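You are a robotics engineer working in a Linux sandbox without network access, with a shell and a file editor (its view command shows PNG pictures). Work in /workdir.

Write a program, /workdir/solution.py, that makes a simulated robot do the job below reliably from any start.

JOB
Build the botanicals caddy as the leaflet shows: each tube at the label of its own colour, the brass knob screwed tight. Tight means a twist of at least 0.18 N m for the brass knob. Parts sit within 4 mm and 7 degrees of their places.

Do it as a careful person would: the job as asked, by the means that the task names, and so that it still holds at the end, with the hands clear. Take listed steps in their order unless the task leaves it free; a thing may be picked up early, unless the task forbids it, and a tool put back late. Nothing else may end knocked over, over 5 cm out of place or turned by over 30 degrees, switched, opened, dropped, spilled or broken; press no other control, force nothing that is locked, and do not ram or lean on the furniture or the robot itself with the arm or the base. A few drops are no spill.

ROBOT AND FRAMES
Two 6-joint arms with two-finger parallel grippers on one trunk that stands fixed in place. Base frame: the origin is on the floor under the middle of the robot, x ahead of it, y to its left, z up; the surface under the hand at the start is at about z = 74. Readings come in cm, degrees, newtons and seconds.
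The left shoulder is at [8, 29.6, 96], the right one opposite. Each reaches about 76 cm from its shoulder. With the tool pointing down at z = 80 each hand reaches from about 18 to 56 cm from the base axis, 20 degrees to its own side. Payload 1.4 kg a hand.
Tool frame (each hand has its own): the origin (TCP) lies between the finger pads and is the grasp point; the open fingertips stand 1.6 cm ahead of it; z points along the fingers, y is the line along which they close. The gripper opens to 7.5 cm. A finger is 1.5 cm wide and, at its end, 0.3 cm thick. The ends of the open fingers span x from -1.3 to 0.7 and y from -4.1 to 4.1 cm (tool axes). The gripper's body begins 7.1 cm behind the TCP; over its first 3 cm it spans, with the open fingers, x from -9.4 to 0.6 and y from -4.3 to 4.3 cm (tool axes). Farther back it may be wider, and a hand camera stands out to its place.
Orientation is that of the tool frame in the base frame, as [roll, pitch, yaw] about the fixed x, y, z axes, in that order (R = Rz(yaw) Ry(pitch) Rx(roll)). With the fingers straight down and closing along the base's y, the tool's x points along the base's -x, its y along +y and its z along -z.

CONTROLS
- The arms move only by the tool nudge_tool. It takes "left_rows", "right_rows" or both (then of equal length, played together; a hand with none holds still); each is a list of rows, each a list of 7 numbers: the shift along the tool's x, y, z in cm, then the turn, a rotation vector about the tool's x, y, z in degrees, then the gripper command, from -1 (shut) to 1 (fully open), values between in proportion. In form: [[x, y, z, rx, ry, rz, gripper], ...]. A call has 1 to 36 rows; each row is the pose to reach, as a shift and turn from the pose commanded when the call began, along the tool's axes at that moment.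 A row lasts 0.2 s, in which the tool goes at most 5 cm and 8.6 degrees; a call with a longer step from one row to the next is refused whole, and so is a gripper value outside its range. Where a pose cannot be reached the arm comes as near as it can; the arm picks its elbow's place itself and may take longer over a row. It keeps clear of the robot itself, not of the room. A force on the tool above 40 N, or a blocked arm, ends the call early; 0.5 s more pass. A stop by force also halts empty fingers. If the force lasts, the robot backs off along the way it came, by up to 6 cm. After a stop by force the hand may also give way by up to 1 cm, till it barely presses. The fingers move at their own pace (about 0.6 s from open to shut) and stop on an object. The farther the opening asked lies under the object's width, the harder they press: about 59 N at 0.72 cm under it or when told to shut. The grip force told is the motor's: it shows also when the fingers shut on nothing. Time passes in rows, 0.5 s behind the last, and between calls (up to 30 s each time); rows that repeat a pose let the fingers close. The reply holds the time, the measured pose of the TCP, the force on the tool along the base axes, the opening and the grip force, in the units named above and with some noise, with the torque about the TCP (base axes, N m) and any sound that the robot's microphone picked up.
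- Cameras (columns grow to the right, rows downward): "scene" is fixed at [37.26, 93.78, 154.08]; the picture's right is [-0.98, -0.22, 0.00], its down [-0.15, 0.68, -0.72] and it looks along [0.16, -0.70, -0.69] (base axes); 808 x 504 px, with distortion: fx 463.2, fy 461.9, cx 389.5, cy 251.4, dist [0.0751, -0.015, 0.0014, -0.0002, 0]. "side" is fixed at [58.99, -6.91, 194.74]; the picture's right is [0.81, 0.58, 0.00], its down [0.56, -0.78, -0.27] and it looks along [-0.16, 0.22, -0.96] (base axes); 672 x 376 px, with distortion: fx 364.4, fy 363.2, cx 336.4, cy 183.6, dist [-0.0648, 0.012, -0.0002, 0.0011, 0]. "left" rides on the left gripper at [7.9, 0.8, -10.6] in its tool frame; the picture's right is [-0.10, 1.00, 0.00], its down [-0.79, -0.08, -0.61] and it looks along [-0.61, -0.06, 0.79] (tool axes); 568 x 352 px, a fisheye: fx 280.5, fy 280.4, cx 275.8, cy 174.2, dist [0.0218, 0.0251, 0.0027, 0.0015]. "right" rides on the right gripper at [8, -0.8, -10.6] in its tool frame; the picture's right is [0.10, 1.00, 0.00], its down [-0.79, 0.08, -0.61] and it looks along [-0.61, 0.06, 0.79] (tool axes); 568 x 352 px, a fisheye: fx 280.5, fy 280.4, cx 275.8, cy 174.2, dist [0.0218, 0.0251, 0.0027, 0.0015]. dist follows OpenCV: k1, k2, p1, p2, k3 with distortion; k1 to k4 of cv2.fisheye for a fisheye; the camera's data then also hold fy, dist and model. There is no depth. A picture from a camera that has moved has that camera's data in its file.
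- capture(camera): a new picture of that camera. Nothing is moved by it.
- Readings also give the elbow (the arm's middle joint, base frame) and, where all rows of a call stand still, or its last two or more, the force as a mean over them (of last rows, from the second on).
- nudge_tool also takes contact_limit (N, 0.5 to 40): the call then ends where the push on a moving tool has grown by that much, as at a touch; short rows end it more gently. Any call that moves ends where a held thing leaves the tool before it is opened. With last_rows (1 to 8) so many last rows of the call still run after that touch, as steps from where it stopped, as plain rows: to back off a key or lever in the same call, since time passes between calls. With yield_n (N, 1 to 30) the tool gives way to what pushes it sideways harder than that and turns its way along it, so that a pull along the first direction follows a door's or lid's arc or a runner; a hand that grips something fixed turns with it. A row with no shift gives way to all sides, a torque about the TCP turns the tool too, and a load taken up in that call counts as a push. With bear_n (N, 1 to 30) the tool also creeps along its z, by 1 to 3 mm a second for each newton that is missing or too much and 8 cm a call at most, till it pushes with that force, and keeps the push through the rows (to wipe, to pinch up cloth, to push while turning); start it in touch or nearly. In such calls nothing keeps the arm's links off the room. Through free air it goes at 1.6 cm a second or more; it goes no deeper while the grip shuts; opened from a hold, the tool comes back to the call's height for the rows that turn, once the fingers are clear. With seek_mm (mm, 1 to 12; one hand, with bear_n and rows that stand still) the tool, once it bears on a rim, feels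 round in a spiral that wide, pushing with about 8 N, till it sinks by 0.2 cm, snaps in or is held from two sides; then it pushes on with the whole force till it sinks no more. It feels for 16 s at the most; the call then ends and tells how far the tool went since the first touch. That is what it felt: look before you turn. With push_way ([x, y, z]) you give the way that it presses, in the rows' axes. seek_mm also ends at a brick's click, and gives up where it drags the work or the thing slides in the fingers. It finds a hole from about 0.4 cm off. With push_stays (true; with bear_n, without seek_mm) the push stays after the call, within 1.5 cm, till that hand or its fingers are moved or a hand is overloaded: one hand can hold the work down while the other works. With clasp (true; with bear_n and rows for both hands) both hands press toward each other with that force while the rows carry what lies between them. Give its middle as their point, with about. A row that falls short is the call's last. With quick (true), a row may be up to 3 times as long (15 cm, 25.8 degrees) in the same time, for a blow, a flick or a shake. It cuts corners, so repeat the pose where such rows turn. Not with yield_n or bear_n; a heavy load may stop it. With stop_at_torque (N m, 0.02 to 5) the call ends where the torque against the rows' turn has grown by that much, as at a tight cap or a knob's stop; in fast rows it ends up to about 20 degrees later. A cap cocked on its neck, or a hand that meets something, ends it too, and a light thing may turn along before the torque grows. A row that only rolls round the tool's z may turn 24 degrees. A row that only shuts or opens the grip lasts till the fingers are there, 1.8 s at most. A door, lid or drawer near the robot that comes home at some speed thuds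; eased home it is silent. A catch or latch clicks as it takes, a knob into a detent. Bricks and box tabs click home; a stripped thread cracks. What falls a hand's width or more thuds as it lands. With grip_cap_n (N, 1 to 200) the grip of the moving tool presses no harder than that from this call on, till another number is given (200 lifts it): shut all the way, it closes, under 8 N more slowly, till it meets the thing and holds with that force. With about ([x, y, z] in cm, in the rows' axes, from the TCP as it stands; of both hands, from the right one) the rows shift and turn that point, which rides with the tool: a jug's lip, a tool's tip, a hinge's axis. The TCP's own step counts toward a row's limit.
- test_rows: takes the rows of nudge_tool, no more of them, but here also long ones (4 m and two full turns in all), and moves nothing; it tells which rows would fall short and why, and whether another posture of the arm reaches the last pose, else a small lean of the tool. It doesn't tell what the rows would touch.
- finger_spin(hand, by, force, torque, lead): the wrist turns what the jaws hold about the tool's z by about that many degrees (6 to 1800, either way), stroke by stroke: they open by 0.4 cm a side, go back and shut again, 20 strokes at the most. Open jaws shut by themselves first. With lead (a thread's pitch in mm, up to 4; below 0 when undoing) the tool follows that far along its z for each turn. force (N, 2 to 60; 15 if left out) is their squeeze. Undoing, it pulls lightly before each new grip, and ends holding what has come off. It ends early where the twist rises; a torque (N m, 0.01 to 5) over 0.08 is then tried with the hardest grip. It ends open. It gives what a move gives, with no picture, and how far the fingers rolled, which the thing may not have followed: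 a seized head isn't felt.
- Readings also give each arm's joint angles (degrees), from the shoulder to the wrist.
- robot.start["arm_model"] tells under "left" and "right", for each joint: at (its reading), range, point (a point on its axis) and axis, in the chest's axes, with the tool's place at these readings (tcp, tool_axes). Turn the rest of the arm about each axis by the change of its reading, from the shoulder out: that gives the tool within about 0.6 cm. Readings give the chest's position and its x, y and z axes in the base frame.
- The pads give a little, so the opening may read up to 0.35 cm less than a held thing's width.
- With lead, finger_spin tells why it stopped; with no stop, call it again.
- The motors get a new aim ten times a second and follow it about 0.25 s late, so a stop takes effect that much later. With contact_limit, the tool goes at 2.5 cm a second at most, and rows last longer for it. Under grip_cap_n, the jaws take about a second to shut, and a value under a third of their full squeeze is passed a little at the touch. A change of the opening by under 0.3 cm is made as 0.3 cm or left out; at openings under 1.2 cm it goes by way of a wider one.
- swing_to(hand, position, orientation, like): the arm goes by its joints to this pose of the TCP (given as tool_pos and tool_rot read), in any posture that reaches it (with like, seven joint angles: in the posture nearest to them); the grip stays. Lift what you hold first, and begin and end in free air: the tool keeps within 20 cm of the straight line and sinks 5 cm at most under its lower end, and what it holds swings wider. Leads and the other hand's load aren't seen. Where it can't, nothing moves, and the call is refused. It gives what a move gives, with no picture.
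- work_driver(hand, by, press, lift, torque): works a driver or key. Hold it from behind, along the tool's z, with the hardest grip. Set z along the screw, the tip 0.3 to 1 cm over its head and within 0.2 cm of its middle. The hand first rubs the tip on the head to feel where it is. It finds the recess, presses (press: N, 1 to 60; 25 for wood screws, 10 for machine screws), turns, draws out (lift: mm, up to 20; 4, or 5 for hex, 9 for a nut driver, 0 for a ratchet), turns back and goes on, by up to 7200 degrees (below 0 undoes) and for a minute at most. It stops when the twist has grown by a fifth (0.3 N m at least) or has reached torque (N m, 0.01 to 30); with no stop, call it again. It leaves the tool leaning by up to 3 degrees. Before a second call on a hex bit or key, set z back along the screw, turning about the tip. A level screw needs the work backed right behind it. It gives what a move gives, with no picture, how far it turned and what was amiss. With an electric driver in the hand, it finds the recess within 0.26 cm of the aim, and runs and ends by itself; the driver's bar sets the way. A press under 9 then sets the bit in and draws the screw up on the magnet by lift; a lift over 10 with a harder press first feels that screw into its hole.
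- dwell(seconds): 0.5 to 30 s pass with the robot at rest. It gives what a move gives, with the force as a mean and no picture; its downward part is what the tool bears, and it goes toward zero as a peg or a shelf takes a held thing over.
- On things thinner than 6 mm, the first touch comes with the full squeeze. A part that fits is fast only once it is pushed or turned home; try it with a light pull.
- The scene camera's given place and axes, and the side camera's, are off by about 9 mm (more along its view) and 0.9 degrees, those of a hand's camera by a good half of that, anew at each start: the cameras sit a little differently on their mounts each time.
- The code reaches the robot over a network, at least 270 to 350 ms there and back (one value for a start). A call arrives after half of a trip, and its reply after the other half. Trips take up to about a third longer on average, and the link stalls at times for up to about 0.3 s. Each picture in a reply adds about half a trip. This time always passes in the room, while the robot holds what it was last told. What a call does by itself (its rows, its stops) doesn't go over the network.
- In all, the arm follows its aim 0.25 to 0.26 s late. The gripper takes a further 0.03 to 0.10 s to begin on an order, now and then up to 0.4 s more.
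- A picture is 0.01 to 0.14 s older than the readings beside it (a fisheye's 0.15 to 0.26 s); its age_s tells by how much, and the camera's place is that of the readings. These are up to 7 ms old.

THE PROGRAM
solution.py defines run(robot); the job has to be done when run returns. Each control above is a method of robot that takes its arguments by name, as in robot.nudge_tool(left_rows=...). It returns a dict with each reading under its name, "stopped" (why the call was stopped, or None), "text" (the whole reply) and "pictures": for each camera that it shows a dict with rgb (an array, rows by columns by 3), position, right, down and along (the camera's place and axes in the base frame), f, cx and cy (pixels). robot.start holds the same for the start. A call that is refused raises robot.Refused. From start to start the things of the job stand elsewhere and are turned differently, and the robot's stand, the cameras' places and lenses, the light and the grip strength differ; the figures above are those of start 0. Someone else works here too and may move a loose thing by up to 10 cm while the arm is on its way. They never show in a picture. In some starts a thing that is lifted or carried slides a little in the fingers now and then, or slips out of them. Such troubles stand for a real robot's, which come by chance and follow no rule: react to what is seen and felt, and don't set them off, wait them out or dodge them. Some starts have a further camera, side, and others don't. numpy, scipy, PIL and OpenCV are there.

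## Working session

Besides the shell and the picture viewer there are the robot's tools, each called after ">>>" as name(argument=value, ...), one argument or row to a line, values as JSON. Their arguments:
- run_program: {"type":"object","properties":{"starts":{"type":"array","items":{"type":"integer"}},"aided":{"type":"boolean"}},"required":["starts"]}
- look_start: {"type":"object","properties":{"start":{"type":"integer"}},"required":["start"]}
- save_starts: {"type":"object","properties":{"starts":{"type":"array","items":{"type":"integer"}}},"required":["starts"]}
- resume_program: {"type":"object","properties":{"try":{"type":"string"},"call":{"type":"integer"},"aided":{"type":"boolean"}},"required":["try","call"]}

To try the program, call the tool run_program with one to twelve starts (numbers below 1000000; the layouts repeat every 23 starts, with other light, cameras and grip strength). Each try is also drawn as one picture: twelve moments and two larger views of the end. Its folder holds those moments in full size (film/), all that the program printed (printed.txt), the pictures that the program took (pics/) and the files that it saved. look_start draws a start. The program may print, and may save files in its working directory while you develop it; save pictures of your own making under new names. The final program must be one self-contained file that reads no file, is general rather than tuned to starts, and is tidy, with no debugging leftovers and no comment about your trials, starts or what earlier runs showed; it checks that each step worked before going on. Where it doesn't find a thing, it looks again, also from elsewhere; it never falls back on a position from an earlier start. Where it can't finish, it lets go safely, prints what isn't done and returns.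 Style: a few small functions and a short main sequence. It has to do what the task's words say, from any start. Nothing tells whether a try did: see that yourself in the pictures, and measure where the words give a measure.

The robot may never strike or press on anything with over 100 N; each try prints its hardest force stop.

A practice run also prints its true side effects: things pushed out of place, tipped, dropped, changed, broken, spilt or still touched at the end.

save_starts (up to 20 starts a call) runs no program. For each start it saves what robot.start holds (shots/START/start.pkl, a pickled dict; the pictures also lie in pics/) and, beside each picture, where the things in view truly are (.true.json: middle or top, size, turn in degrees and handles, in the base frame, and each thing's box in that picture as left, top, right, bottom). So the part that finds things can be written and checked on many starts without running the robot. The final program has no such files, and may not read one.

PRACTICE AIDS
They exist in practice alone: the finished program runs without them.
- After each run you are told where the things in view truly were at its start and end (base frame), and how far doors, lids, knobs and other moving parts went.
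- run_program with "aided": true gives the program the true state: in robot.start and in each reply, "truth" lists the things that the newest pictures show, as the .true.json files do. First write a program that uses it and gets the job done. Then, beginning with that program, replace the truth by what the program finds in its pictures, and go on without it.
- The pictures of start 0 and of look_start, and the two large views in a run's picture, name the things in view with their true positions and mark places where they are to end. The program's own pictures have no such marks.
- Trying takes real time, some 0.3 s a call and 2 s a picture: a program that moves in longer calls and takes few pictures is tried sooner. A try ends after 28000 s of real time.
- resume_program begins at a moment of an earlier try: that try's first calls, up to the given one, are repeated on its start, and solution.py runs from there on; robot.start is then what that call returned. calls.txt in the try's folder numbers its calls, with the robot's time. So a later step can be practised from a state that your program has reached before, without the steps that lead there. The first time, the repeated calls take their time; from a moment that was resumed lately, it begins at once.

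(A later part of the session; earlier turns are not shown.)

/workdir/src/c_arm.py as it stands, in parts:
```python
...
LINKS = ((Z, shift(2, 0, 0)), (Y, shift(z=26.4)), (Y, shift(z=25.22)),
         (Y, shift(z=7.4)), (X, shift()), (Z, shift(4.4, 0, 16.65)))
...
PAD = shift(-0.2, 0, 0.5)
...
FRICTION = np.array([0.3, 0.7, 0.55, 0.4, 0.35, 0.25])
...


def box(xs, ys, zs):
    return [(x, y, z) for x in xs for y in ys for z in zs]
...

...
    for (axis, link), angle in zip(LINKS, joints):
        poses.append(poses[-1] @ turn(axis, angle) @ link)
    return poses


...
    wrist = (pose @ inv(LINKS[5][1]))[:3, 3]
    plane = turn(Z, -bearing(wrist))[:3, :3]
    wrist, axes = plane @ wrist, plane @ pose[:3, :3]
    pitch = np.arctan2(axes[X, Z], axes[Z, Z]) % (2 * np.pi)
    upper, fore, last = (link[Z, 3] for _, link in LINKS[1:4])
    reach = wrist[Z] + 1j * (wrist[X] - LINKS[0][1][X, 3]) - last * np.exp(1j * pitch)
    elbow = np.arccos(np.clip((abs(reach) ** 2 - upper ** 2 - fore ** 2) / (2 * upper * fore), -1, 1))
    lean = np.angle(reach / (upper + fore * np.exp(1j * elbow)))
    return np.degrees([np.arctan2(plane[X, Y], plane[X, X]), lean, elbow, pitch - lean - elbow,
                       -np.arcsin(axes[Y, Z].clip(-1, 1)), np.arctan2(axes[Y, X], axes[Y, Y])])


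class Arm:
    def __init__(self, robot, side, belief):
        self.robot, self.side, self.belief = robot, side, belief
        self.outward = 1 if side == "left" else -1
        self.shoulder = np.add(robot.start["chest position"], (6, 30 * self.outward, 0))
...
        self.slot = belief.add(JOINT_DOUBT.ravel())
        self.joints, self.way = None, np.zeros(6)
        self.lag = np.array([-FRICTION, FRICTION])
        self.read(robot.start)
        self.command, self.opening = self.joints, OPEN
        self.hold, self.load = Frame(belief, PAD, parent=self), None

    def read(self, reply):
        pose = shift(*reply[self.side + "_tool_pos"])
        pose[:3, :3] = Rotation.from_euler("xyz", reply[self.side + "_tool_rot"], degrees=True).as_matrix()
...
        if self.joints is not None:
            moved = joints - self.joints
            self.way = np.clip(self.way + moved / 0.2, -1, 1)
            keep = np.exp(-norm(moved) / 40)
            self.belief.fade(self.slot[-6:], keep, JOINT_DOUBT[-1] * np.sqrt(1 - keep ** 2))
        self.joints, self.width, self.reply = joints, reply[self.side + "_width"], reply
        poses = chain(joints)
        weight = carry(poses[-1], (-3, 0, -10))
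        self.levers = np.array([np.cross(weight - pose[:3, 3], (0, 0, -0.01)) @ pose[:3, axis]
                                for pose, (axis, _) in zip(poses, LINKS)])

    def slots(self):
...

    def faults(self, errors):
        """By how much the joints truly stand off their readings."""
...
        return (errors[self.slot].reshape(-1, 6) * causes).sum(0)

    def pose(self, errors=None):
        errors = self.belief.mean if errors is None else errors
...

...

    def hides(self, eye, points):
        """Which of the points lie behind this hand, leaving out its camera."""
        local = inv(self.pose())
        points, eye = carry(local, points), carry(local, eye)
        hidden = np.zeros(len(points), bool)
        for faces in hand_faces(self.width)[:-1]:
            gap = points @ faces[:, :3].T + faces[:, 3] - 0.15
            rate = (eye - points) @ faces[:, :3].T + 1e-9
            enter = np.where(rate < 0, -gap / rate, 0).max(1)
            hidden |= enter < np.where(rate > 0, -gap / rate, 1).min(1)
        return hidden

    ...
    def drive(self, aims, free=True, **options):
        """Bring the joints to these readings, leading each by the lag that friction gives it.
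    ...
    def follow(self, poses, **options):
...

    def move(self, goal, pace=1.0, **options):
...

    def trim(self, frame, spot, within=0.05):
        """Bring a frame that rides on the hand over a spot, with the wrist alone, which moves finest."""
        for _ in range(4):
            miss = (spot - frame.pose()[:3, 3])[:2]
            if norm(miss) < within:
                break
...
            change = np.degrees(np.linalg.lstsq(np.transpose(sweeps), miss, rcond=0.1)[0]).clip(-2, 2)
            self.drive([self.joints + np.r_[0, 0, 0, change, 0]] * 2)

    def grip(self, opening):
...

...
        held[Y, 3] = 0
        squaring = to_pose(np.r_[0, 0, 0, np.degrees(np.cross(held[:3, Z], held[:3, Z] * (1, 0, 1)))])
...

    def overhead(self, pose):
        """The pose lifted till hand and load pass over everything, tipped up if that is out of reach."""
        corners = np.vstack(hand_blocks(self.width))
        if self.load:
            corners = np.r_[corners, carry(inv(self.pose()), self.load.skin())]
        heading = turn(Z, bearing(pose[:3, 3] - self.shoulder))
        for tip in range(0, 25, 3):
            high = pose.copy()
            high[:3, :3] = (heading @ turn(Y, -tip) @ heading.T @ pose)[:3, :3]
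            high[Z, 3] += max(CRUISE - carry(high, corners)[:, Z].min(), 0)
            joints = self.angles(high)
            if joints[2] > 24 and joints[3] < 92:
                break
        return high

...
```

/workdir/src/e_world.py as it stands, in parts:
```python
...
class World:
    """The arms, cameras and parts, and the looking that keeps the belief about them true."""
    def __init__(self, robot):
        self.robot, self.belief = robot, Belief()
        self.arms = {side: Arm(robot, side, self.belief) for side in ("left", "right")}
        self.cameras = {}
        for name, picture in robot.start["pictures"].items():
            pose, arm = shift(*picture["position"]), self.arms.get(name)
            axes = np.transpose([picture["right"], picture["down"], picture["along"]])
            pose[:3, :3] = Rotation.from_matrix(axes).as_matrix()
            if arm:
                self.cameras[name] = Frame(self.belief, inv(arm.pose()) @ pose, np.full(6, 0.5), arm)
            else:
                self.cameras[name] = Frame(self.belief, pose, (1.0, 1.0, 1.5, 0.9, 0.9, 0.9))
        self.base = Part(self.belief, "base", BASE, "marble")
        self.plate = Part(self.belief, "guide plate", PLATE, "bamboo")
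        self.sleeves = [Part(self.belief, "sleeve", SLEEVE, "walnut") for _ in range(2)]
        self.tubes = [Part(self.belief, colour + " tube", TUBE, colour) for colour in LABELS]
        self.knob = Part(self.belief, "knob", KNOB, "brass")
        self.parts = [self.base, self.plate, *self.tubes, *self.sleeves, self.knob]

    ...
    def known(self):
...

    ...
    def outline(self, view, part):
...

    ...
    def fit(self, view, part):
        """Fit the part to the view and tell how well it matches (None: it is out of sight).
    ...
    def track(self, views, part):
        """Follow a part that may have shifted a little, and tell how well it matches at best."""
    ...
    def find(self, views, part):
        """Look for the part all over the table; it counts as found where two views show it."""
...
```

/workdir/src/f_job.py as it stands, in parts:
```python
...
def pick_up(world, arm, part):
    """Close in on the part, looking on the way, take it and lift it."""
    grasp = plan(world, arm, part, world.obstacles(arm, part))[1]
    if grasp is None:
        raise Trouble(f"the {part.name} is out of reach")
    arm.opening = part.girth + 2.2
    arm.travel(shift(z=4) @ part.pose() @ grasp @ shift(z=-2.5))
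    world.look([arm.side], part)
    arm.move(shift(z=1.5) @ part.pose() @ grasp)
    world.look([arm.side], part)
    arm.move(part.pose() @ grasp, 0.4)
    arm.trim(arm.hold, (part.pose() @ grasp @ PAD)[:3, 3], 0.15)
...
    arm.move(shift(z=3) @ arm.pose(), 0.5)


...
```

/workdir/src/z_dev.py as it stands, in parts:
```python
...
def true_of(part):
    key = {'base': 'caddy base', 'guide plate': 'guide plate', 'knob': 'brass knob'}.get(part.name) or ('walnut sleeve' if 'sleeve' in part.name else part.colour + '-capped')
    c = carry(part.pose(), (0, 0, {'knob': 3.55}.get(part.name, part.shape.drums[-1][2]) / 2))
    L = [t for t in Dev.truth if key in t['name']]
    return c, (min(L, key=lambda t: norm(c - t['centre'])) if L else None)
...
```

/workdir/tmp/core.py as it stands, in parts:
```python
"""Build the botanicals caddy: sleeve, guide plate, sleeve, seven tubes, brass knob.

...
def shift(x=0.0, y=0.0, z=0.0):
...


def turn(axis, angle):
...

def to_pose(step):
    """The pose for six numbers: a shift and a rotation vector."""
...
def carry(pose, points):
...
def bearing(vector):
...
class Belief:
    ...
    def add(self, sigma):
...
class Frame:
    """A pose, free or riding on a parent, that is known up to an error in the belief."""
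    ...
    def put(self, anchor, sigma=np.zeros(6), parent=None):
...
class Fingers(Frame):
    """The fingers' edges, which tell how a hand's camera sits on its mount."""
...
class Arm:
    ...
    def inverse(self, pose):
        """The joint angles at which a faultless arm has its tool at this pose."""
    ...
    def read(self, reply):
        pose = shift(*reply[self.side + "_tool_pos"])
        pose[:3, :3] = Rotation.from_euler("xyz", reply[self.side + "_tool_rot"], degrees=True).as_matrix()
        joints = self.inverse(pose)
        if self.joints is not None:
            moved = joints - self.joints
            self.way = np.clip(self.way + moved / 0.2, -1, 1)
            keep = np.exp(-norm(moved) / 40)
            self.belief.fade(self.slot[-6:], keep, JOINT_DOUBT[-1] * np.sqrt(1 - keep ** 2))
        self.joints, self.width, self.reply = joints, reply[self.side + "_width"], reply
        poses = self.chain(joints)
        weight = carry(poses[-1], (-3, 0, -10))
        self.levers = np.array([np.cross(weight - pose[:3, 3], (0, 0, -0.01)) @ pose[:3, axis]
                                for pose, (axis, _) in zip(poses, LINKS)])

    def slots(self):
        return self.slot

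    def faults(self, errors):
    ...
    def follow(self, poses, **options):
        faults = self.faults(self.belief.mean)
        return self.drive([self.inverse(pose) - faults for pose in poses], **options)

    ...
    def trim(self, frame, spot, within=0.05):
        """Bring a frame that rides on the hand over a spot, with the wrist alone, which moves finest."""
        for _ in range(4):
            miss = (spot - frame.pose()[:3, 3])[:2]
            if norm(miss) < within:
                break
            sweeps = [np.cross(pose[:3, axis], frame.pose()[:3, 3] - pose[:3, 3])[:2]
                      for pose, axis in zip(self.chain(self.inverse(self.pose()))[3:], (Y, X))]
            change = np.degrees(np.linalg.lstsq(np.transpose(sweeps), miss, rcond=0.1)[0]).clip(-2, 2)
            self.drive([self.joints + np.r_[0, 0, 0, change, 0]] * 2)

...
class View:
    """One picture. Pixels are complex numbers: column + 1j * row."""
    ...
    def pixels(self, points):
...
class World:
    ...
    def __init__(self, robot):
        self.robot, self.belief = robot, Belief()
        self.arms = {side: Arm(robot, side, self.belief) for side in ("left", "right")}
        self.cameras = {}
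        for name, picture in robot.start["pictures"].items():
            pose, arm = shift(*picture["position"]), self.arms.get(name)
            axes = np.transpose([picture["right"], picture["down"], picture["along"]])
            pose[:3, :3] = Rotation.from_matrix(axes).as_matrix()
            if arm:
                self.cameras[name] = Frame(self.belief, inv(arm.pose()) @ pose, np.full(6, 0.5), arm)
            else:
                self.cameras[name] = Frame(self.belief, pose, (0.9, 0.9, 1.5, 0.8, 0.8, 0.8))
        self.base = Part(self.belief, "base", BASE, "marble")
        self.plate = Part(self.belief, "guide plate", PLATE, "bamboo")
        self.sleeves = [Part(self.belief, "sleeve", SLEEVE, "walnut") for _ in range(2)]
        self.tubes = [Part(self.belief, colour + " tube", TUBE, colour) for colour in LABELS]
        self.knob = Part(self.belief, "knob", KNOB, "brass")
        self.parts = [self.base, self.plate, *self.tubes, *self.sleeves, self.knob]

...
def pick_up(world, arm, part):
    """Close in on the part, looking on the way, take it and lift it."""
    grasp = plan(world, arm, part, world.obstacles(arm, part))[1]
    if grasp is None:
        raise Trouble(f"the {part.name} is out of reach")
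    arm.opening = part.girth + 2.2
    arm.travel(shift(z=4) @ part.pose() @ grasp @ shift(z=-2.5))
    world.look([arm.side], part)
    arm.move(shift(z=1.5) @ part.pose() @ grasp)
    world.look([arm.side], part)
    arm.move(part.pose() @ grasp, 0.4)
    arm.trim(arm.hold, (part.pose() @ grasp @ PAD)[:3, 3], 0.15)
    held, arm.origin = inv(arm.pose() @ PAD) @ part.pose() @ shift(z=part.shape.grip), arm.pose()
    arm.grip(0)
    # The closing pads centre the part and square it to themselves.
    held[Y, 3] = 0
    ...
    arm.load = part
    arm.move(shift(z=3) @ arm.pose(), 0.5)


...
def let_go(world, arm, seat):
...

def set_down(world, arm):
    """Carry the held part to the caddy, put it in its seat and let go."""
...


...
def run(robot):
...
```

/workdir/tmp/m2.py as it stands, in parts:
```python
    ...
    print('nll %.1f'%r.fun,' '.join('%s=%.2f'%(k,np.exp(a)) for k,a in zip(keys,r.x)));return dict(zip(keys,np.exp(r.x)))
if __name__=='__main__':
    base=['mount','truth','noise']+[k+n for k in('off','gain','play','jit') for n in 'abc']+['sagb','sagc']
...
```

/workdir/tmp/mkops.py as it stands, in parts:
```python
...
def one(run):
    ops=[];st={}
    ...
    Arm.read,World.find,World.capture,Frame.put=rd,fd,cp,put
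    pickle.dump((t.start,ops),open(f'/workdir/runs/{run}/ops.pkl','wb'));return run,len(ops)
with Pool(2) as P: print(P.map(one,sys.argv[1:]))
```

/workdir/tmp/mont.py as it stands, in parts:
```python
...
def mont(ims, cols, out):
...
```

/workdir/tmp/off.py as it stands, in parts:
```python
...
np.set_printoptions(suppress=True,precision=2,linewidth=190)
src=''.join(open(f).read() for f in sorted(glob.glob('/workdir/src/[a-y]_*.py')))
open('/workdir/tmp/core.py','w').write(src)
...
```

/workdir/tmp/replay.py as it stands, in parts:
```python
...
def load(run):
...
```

```bash
cd /workdir; cat > tmp/ed.py <<'E'
def sub(f,a,b,n=1):
    import glob
    f=glob.glob(f'/workdir/src/{f}_*.py')[0];s=open(f).read(); assert a in s,(f,a); open(f,'w').write(s.replace(a,b,n))
def cut(f,a,b,new):
    import glob
    f=glob.glob(f'/workdir/src/{f}_*.py')[0];s=open(f).read();i=s.index(a);j=s.index(b,i+1) if b else len(s);open(f,'w').write(s[:i]+new+s[j:])
E
cd tmp; python3 - <<'E'
from ed import *
cut('c','# How far a joint may be','def box','''# How far a joint may be from its reading: a fixed offset, sag per metre of lever,
# play with its last direction, and a rest that changes from pose to pose.
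JOINT_DOUBT = np.array([(0.6, 0.7, 0.7, 2.2, 2.2, 2.6), (0.0, 1.0, 0.7, 2.5, 2.0, 0.5),
                        (0.15, 0.02, 0.02, 0.05, 0.06, 0.06), (0.03, 0.04, 0.04, 0.12, 0.12, 0.12)])
SHOULDER_DOUBT = (0.6, 0.5, 0.25, 0.25, 0.6, 0)


''')
sub('c','''        self.shoulder = np.add(robot.start["chest position"], (6, 30 * self.outward, 0))
''','''        self.shoulder = np.add(robot.start["chest position"], (6, 30 * self.outward, 0))
        self.mount = Frame(belief, shift(*self.shoulder), SHOULDER_DOUBT)
''')
cut('c','    def faults(','    def hides(','''    def faults(self, errors):
        """By how much the joints truly stand off their readings."""
        causes = [np.ones(6), self.levers - (0, 0.35, 0.2, 0, 0, 0), self.way, np.ones(6)]
        return (errors[self.slot].reshape(-1, 6) * causes).sum(0)

    def pose(self, errors=None):
        errors = self.belief.mean if errors is None else errors
        return self.mount.pose(errors) @ chain(self.joints + self.faults(errors))[-1]

    def angles(self, pose):
        """The joints' readings at which the tool truly has this pose."""
        return solve(inv(self.mount.pose()) @ pose) - self.faults(self.belief.mean)

''')
cut('c','    def chain(','    def read(','')
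sub('c','class Arm:','''def chain(joints):
    """The poses of an arm's links, from its shoulder out to the tool."""
    poses = [np.eye(4)]
    for (axis, link), angle in zip(LINKS, joints):
        poses.append(poses[-1] @ turn(axis, angle) @ link)
    return poses


def solve(pose):
    """The joint angles that give the tool this pose from the shoulder."""
    wrist = (pose @ inv(LINKS[5][1]))[:3, 3]
    plane = turn(Z, -bearing(wrist))[:3, :3]
    wrist, axes = plane @ wrist, plane @ pose[:3, :3]
    pitch = np.arctan2(axes[X, Z], axes[Z, Z]) % (2 * np.pi)
    upper, fore, last = (link[Z, 3] for _, link in LINKS[1:4])
    reach = wrist[Z] + 1j * (wrist[X] - LINKS[0][1][X, 3]) - last * np.exp(1j * pitch)
    elbow = np.arccos(np.clip((abs(reach) ** 2 - upper ** 2 - fore ** 2) / (2 * upper * fore), -1, 1))
    lean = np.angle(reach / (upper + fore * np.exp(1j * elbow)))
    return np.degrees([np.arctan2(plane[X, Y], plane[X, X]), lean, elbow, pitch - lean - elbow,
                       -np.arcsin(axes[Y, Z].clip(-1, 1)), np.arctan2(axes[Y, X], axes[Y, Y])])


class Arm:''')
sub('c','joints = self.inverse(pose)\n        if self.joints','joints = solve(inv(self.mount.anchor) @ pose)\n        if self.joints')
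sub('c','''        return self.slot
''','''        return np.r_[self.slot, self.mount.slot]
''')
sub('c','''        faults = self.faults(self.belief.mean)
        return self.drive([self.inverse(pose) - faults for pose in poses], **options)''','''        return self.drive([self.angles(pose) for pose in poses], **options)''')
sub('c','''            sweeps = [np.cross(pose[:3, axis], frame.pose()[:3, 3] - pose[:3, 3])[:2]
                      for pose, axis in zip(self.chain(self.inverse(self.pose()))[3:], (Y, X))]''','''            sweeps = [np.cross(pose[:3, axis], frame.pose()[:3, 3] - self.shoulder - pose[:3, 3])[:2]
                      for pose, axis in zip(chain(self.joints)[3:], (Y, X))]''')
sub('c','self.chain(','chain(',99);sub('c','self.inverse(','self.angles(',99)
sub('z','self.chain(','chain(',99)
sub('c','''    def overhead(''','''    def take(self, part):
        """Shut the fingers on the part. The pads centre it and square it to themselves."""
        held = inv(self.pose() @ PAD) @ part.pose() @ shift(z=part.shape.grip)
        held[Y, 3] = 0
        squaring = to_pose(np.r_[0, 0, 0, np.degrees(np.cross(held[:3, Z], held[:3, Z] * (1, 0, 1)))])
        self.hold.put(PAD, (0.12, 0.02, 0.12, 0.7, 1.0, 1.0), self)
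        part.put(squaring @ held @ shift(z=-part.shape.grip), parent=self.hold)
        self.load, self.origin = part, self.pose()
        self.grip(0)

    def overhead(''')
cut('f','    held, arm.origin =','    arm.move(shift(z=3) @ arm.pose(), 0.5)','    arm.take(part)\n')
sub('e','(0.9, 0.9, 1.5, 0.8, 0.8, 0.8)','(1.0, 1.0, 1.5, 0.9, 0.9, 0.9)')
E
cat > ev.py <<'E'
"""ev.py [-v] 'a=>b' ... : replays op logs through the current code with textual substitutions"""
import glob,sys,pickle,time,types,os
import numpy as np,cv2
from numpy.linalg import norm,inv
from multiprocessing import Pool
cv2.setNumThreads(1);np.set_printoptions(suppress=True,precision=2,linewidth=190)
def module(subs=()):
    src=''.join(open(f).read() for f in sorted(glob.glob('/workdir/src/[a-y]_*.py')))
    for s in subs:
        a,b=s.split('=>');assert a in src,a;src=src.replace(a,b)
    m=types.ModuleType('core');exec(compile(src,'core','exec'),m.__dict__);return m
KEY=lambda p:{'base':'caddy base','guide plate':'guide plate','knob':'brass knob'}.get(p.name) or ('walnut sleeve' if 'sleeve' in p.name else p.colour+'-capped')
def mid(p): return (p.pose()@(0,0,{'knob':3.55}.get(p.name,p.shape.drums[-1][2])/2,1))[:3]
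def tru(p,T):
    L=[t for t in T if KEY(p) in t['name']];return min(L,key=lambda t:norm(mid(p)-t['centre'])) if L else None
def err(w,p,T):
    t,b=tru(p,T),tru(w.base,T)
    if t is None or b is None: return np.full(3,np.nan)
    return mid(p)-t['centre']-(0 if p is w.base else mid(w.base)-b['centre'])
def play(run,C,upto=1e9):
    start,ops=pickle.load(open(f'/workdir/runs/{run}/ops.pkl','rb'));w=C.World(types.SimpleNamespace(start=start));C.Arm.grip=lambda s,o:None
    ms=[];fit=w.fit
    def fit2(*a,**k): m=fit(*a,**k);ms.append(m);return m
    w.fit=fit2
    for side,arm in w.arms.items(): w.fit(C.View(w.cameras[side],start['pictures'][side]),C.Fingers(w.belief,np.eye(4),parent=arm))
    for op,*a in ops:
        if op=='read': w.arms[a[0]].read(a[1])
        elif op=='grab': w.arms[a[0]].take(w.parts[a[1]])
        elif op=='seat':
            p=w.parts[a[0]];arm=[x for x in w.arms.values() if x.load is p]
            if arm: arm[0].move=lambda *a,**k:None;C.let_go(w,arm[0],a[1])
            else: p.put(a[1],(0.03,0.03,0.3,0.3,0.3,0),w.base)
        elif op=='capture':
            if a[2]>upto: return
            V=[C.View(w.cameras[k],dict(l,rgb=cv2.imread(l['file'])[...,::-1].copy())) for k,l in a[0]];T,n=a[1:]
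        elif op=='find': w.find(V,w.parts[a[0]])
        elif op=='track' and w.parts[a[0]] in w.known() and w.base.anchor is not None:
            p=w.parts[a[0]];ms.clear();ok=w.track(V,p);t=tru(p,T)
            yield w,V,p,dict(run=run[-3:].strip('t'),n=n,name=p.name,kind=p.name.split()[-1],where=a[1],ok=ok,m=list(ms),err=err(w,p,T),tilt=np.degrees(np.arccos(min(p.pose()[2,2],1))),tt=t['tilt'] if t else np.nan,held=p.parent not in(None,w.base),T=T)
def one(x): return [dict(r,T=None) for *_,r in play(x[0],module(x[1]))]
def fm(r): return '%s %d %s %s %s err%s tilt %.1f/%s %s'%(r['run'],r['n'],r['name'],r['where'].split('/')[-2:][0],'ok' if r['ok'] else 'LOST',r['err'],r['tilt'],r['tt'],' '.join('-' if m is None else '%.2f'%m for m in r['m']))
def report(R,v):
    for title,sel in (('held',lambda r:r['held'] and 'enter' in r['where']),('seated',lambda r:not r['held'] and 'set_down' in r['where'] and 'enter' not in r['where'])):
        s=title
        for k in ('sleeve','plate','tube','knob'):
            L=[r for r in R if sel(r) and r['kind']==k and norm(r['err'])<3];E=np.array([r['err'] for r in L]).reshape(-1,3);h=norm(E[:,:2],axis=1)
            if L: s+=' | %s xy %.2f/%.2f z %+.2f~%.2f t %.1f'%(k[:2],np.sqrt((h**2).mean()),h.max(),E[:,2].mean(),E[:,2].std(),np.sqrt(np.mean([(r['tilt']-r['tt'])**2 for r in L])))
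            if v: [print('   ',fm(r)) for r in L if norm(r['err'][:2])>.22 or abs(r['err'][2])>.3]
        print(s)
    L=[r for r in R if not r['ok'] and 'tighten' not in r['where']];print('lost',len(L),' '.join('%s:%d:%s'%(r['run'],r['n'],r['name'][:3]) for r in L))
if __name__=='__main__':
    runs=os.environ.get('RUNS','010*');runs=[os.path.basename(os.path.dirname(f)) for g in runs.split() for f in sorted(glob.glob(f'/workdir/runs/{g}/ops.pkl'))]
    subs=[a for a in sys.argv[1:] if '=>' in a]
    with Pool(2) as P: R=sum(P.map(one,[(r,subs) for r in runs],1),[])
    pickle.dump(R,open('last.pkl','wb'));report(R,'-v' in sys.argv)
E
export OMP_NUM_THREADS=1; time python3 ev.py -v
```

```text
    56 141 sleeve enter ok err[-0.13  0.25  0.1 ] tilt 0.2/8 0.84 0.68 0.85 0.67
    56 218 purple tube enter ok err[-0.01  0.09  0.69] tilt 2.1/1 0.37 0.54 0.58 0.46
    56 345 green tube enter ok err[ 0.11 -0.21  0.1 ] tilt 0.5/2 0.42 0.70 0.44 0.66
    57 124 orange tube enter ok err[ 0.03 -0.26 -0.08] tilt 2.3/1 0.48 0.68 0.61 0.64
    57 179 purple tube enter ok err[-0.08 -0.25 -0.28] tilt 3.5/2 0.42 0.54 0.52 0.44
    57 265 yellow tube enter ok err[ 0.04  0.25 -0.3 ] tilt 1.7/1 0.62 0.33 0.63 0.30
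    60 313 green tube enter ok err[-0.24  0.01 -0.31] tilt 0.2/1 0.49 0.33 0.49 0.34
    62 118 purple tube enter ok err[ 0.09 -0.26 -0.03] tilt 3.2/1 0.25 0.69 0.50 0.62
    62 204 yellow tube enter ok err[ 0.26 -0.03 -0.07] tilt 0.9/3 0.36 0.56 -0.06 0.61
    62 284 red tube enter ok err[ 0.05 -0.33 -0.01] tilt 0.5/1 0.54 0.60 0.57 0.56
    62 314 green tube enter ok err[-0.   -0.33  0.16] tilt 0.4/1 0.53 0.51 0.55 0.46
    68 119 green tube enter ok err[0.01 0.04 0.34] tilt 1.1/0 0.51 0.63 0.58 0.53
    68 246 pink tube enter ok err[-0.04 -0.22 -0.2 ] tilt 0.4/1 0.62 0.37 0.64 0.37
    68 305 orange tube enter ok err[ 0.02 -0.28 -0.25] tilt 0.8/1 0.61 0.33 0.62 0.33
held | sl xy 0.13/0.28 z +0.03~0.06 t 2.8 | pl xy 0.13/0.22 z +0.06~0.05 t 0.4 | tu xy 0.19/0.33 z -0.01~0.16 t 1.0 | kn xy 0.12/0.21 z +0.06~0.05 t 1.6
    60 80 guide plate set_down ok err[-0.04  0.22  0.04] tilt 0.1/0 0.70 0.66 0.71 0.66
    57 196 purple tube set_down ok err[ 0.13  0.04 -0.6 ] tilt 1.5/9 0.47 0.25 0.53 0.25
    57 252 green tube set_down ok err[-0.07  0.16 -0.35] tilt 0.2/0 0.35 0.29 0.35 0.34
    60 201 red tube set_down ok err[ 0.05  0.23 -0.19] tilt 0.1/0 0.52 0.39 0.51 0.37
    60 230 purple tube set_down ok err[-0.03  0.1  -0.35] tilt 0.2/0 0.34 0.30 0.34 0.30
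    60 270 blue tube set_down ok err[-0.04  0.03 -0.34] tilt 1.2/0 0.58 0.56 0.58 0.56
seated | sl xy 0.10/0.17 z -0.04~0.02 t 0.7 | pl xy 0.14/0.22 z +0.02~0.01 t 0.2 | tu xy 0.13/0.24 z -0.11~0.13 t 1.5 | kn xy 0.10/0.17 z +0.14~0.04 t 1.1
lost 10 49:14:bas 49:20:bas 56:72:gui 56:415:kno 56:447:kno 56:457:kno 56:467:kno 57:79:sle 57:85:sle 62:184:yel
real	2m10.057s
user	4m8.608s
sys	0m3.788s
```

```bash
cd /workdir/tmp; cat > ov.py <<'E'
"""ov.py run:call[:partname] ...  overlays after the last track at that call"""
from ev import *
from mont import mont
def crop(C,w,v,p,label,size=400,others=True):
    c=v.pixels(C.carry(p.pose(),[(0,0,min(p.shape.drums[-1][2]/2,4.5))]))[0];d=norm(v.camera.pose()[:3,3]-mid(p))
    S=float(np.clip(size/400*d*1.1*280/v.lens['f']/max(p.shape.drums[-1][2],2*p.shape.drums[0][0],7),.9,6))
    M=np.array([[-S,0,size/2+S*c.real],[0,-S,size/2+S*c.imag]])
    if not v.camera.parent: M=np.array([[S,0,size/2-S*c.real],[0,S,size/2-S*c.imag]])
    im=cv2.warpAffine(v.lens['rgb'][...,::-1],M,(size,size),flags=cv2.INTER_CUBIC)
    for q in ([w.base] if others else [])+[p]:
        for u in v.pixels(C.carry(q.pose(),w.outline(v,q)[:,:3])):
            x,y=(M@(u.real,u.imag,1)).round().astype(int);cv2.rectangle(im,(x,y),(x,y+1),(0,255,0),-1)
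    cv2.putText(im,label,(3,16),0,.5,(0,0,255),2);return im
def job(a):
    run,items,subs=a;C=module(subs);out={}
    for w,V,p,r in play(run,C,max(int(i[0]) for i in items)):
        for i in items:
            if r['n']==int(i[0]) and (len(i)<2 or i[1] in p.name):
                out[tuple(i)]=[crop(C,w,v,p,'%s %d %s %s'%(r['run'],r['n'],p.name[:6],[k for k,c in w.cameras.items() if c is v.camera][0])) for v in V]
    return sum(out.values(),[])
if __name__=='__main__':
    J={};subs=[a for a in sys.argv[1:] if '=>' in a]
    for a in sys.argv[1:]:
        if '=>' not in a: r,*i=a.split(':');J.setdefault(r.replace('s','_start'),[]).append(i)
    with Pool(2) as P: mont(sum(P.map(job,[(r,i,subs) for r,i in J.items()],1),[]),4,'a.png')
E
export OMP_NUM_THREADS=1; python3 ov.py 010s56:141 010s56:218 010s57:179 010s57:265 010s62:118 010s62:284 010s68:305 010s60:313
```

```text
(no output)
```

View /workdir/tmp/a.png

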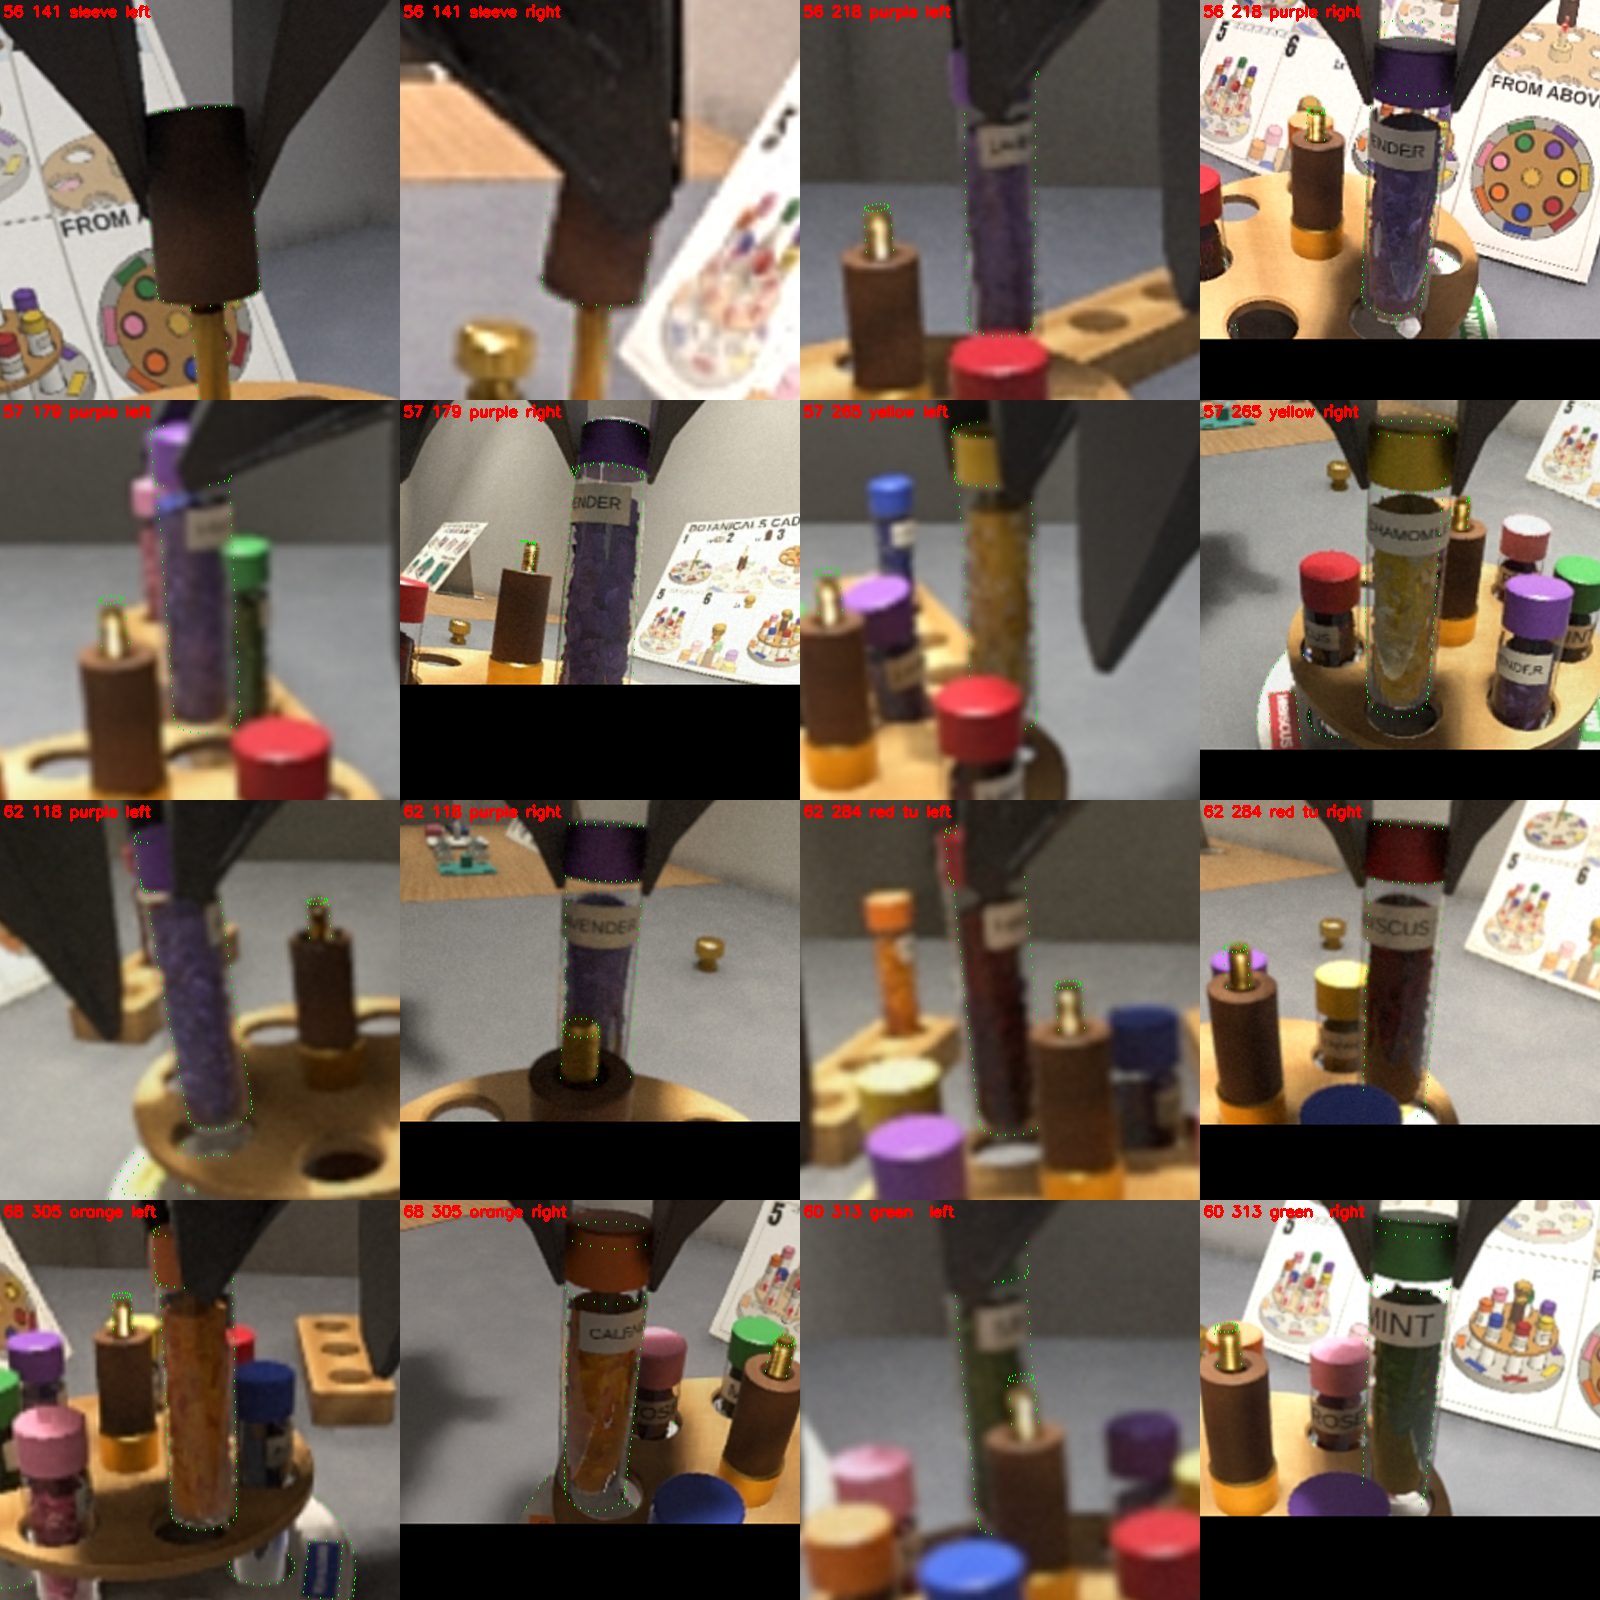

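```bash
cd /workdir/tmp; export OMP_NUM_THREADS=1; T='(1.19, 0, 8.9), (1.3, 8.9, 10.5)], 0, 1'
python3 ev.py "$T=>(1.0, 0.25, 7.9), (1.3, 8.9, 10.5)], 0, 1"
python3 ev.py "$T=>(1.0, 0.25, 7.9), (1.3, 8.9, 10.5)], 0, 1" '(0.3 + 0.015 * scale)=>(0.45 + 0.022 * scale)'
python3 ev.py "$T=>(1.04, 0.25, 7.9), (1.3, 8.9, 10.5)], 0, 1" '(0.4, 2.0, 14.2)=>(0.38, 2.0, 14.1)'; cat t8.py
```

```text
held | sl xy 0.14/0.30 z +0.03~0.06 t 2.7 | pl xy 0.11/0.16 z +0.06~0.05 t 0.3 | tu xy 0.12/0.29 z -0.07~0.12 t 0.8 | kn xy 0.15/0.23 z +0.05~0.04 t 1.6
seated | sl xy 0.10/0.17 z -0.03~0.02 t 0.8 | pl xy 0.14/0.22 z +0.02~0.01 t 0.2 | tu xy 0.14/0.35 z -0.08~0.17 t 1.3 | kn xy 0.10/0.18 z +0.13~0.04 t 1.0
lost 15 49:14:bas 49:20:bas 49:244:pin 56:72:gui 56:415:kno 56:418:kno 56:428:kno 56:447:kno 56:457:kno 56:467:kno 57:79:sle 57:85:sle 62:173:yel 62:184:yel 62:195:yel
held | sl xy 0.12/0.27 z +0.02~0.06 t 2.2 | pl xy 0.12/0.19 z +0.05~0.05 t 0.4 | tu xy 0.10/0.26 z -0.06~0.10 t 0.7 | kn xy 0.38/0.78 z +0.04~0.08 t 1.5
seated | sl xy 0.11/0.17 z -0.03~0.02 t 0.6 | pl xy 0.13/0.21 z +0.02~0.01 t 0.2 | tu xy 0.13/0.34 z -0.07~0.16 t 1.2 | kn xy 0.10/0.16 z +0.13~0.04 t 0.8
lost 16 49:14:bas 49:20:bas 56:72:gui 56:287:gui 56:415:kno 56:418:kno 56:428:kno 56:437:kno 56:447:kno 56:457:kno 56:467:kno 57:79:sle 57:85:sle 62:173:yel 62:184:yel 62:195:yel
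held | sl xy 0.25/0.90 z +0.09~0.07 t 3.1 | pl xy 0.14/0.28 z +0.09~0.06 t 0.4 | tu xy 0.13/0.32 z -0.05~0.12 t 0.8 | kn xy 0.35/0.72 z +0.07~0.04 t 1.6
seated | sl xy 0.19/0.59 z +0.01~0.04 t 0.7 | pl xy 0.15/0.23 z +0.03~0.03 t 0.2 | tu xy 0.13/0.34 z -0.04~0.18 t 1.2 | kn xy 0.11/0.16 z +0.15~0.04 t 1.1
lost 17 49:14:bas 49:20:bas 49:244:pin 56:72:gui 56:274:gui 56:395:kno 56:415:kno 56:418:kno 56:428:kno 56:447:kno 56:457:kno 56:467:kno 57:79:sle 57:85:sle 62:173:yel 62:184:yel 62:195:yel
from replay import *
def shape_of(old,g):
    return old._replace(drums=[tuple(d) for d in g[:-1].reshape(-1,3)],hole=g[-1] if old.hole else 0)
def run(name,idx,drums,fixed,sel,maxn=40):
    D=[]
    for r in ('008_start2','008_start4','008_start9'):
        S=[s for s in snaps(r) if s['part'] in idx and 'survey' not in s['where'] and sel(s)];S=S[::len(S)//(maxn//3)+1]
        for s in S:
            w,p,V=thaw(s)
            for v in V:
                if name in('BASE','PLATE') or norm((v.camera.pose()-p.pose())[:3,3])<24: D.append([w,p,v,np.zeros(6)])
    old=getattr(core,name);g=np.r_[np.ravel(drums),old.hole]+1e-3;free=[i for i in range(len(g)-(not old.hole)) if i not in fixed]
    def use(g,p): p.shape=shape_of(old,g);setattr(core,name,p.shape)
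    for it,reach in enumerate((4,3,2.5,2,2,2,2)):
        H=np.eye(len(free))*3;b=np.zeros(len(free));K=[];M=[]
        for d in D:
            w,p,v,x=d;use(g,p);eye=(inv(p.pose())@v.camera.pose())[:3,3];O=p.outline(eye);vis=w.in_sight(v,carry(p.pose(),O[:,:3]))
            if vis.sum()<25: continue
            pose=inv(v.camera.pose())@p.pose()
            if it==0 and name=='KNOB': d[3]=x=v.search(pose,O[vis],np.diag([.2,.2,.02,.3,.3,1e-4]))
            pose=pose@to_pose(x);px,n,mo=v.trace(pose,O[vis]);off,f=v.edges(px,n,reach);J=[];M.append(v.match(px,n)[0])
            for i in free:
                h=g.copy();h[i]+=1e-5;use(h,p);J.append(((v.project(carry(pose,p.outline(eye)[vis,:3]))-px)/n).real*1e5)
            J=np.c_[(mo/n[:,None]).real,np.array(J).T];W=f/(1+(2.5*off/reach)**2);h=J.T@(J*W[:,None]);u=J.T@(W*off)
            pr=np.diag([10,10,10,3,3,1.]);h[:6,:6]+=pr;u[:6]-=pr@x;i=inv(h[:6,:6]);H+=h[6:,6:]-h[6:,:6]@i@h[:6,6:];b+=u[6:]-h[6:,:6]@i@u[:6];K.append((d,i,h[:6,6:],u[:6]))
        dg=np.linalg.solve(H,b);g[free]+=dg
        for d,i,h,u in K: d[3]=d[3]+i@(u-h@dg)
        if it in(0,6): print(name,len(K),np.round(g,3).tolist() if it else '','match',np.percentile(M,[10,50]))
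    setattr(core,name,old)
#run('KNOB',[11],[(1.2,0,.55),(.85,.9,1.6),(1.6,1.6,3.1),(1.3,3.4,3.45)],[1,6,10],lambda s:'enter' not in s['where'])
#run('SLEEVE',[9,10],SLEEVE.drums,[1,2],lambda s:True)
#run('TUBE',range(2,9),TUBE.drums,[1,2,3,5],lambda s:True)
#run('PLATE',[1],PLATE.drums,[1],lambda s:s['n']<330)
run('BASE',[0],[(10,.013,2),(.4,2.0,14.2)],[2],lambda s:s['n']<90)
for r in ('008_start2','008_start4','008_start9'):
    S=snaps(r);s=[s for s in S if 'pick_up' in s['where']][0];w=s['w']
    print(r,'survey errs',[round(float(norm(err(w,p,s['T']))),1) for p in w.parts])
    for nm,idx in (('sl',[9,10]),('pl',[1]),('tube',range(2,9))):
        E=np.array([err(s['w'],s['w'].parts[s['part']],s['T']) for s in S if s['part'] in idx and 'enter' in s['where'] and s['w'].parts[s['part']].parent is not s['w'].base]);print('  ',nm,len(E),np.nanmean(E,0),np.nanstd(E,0))
```

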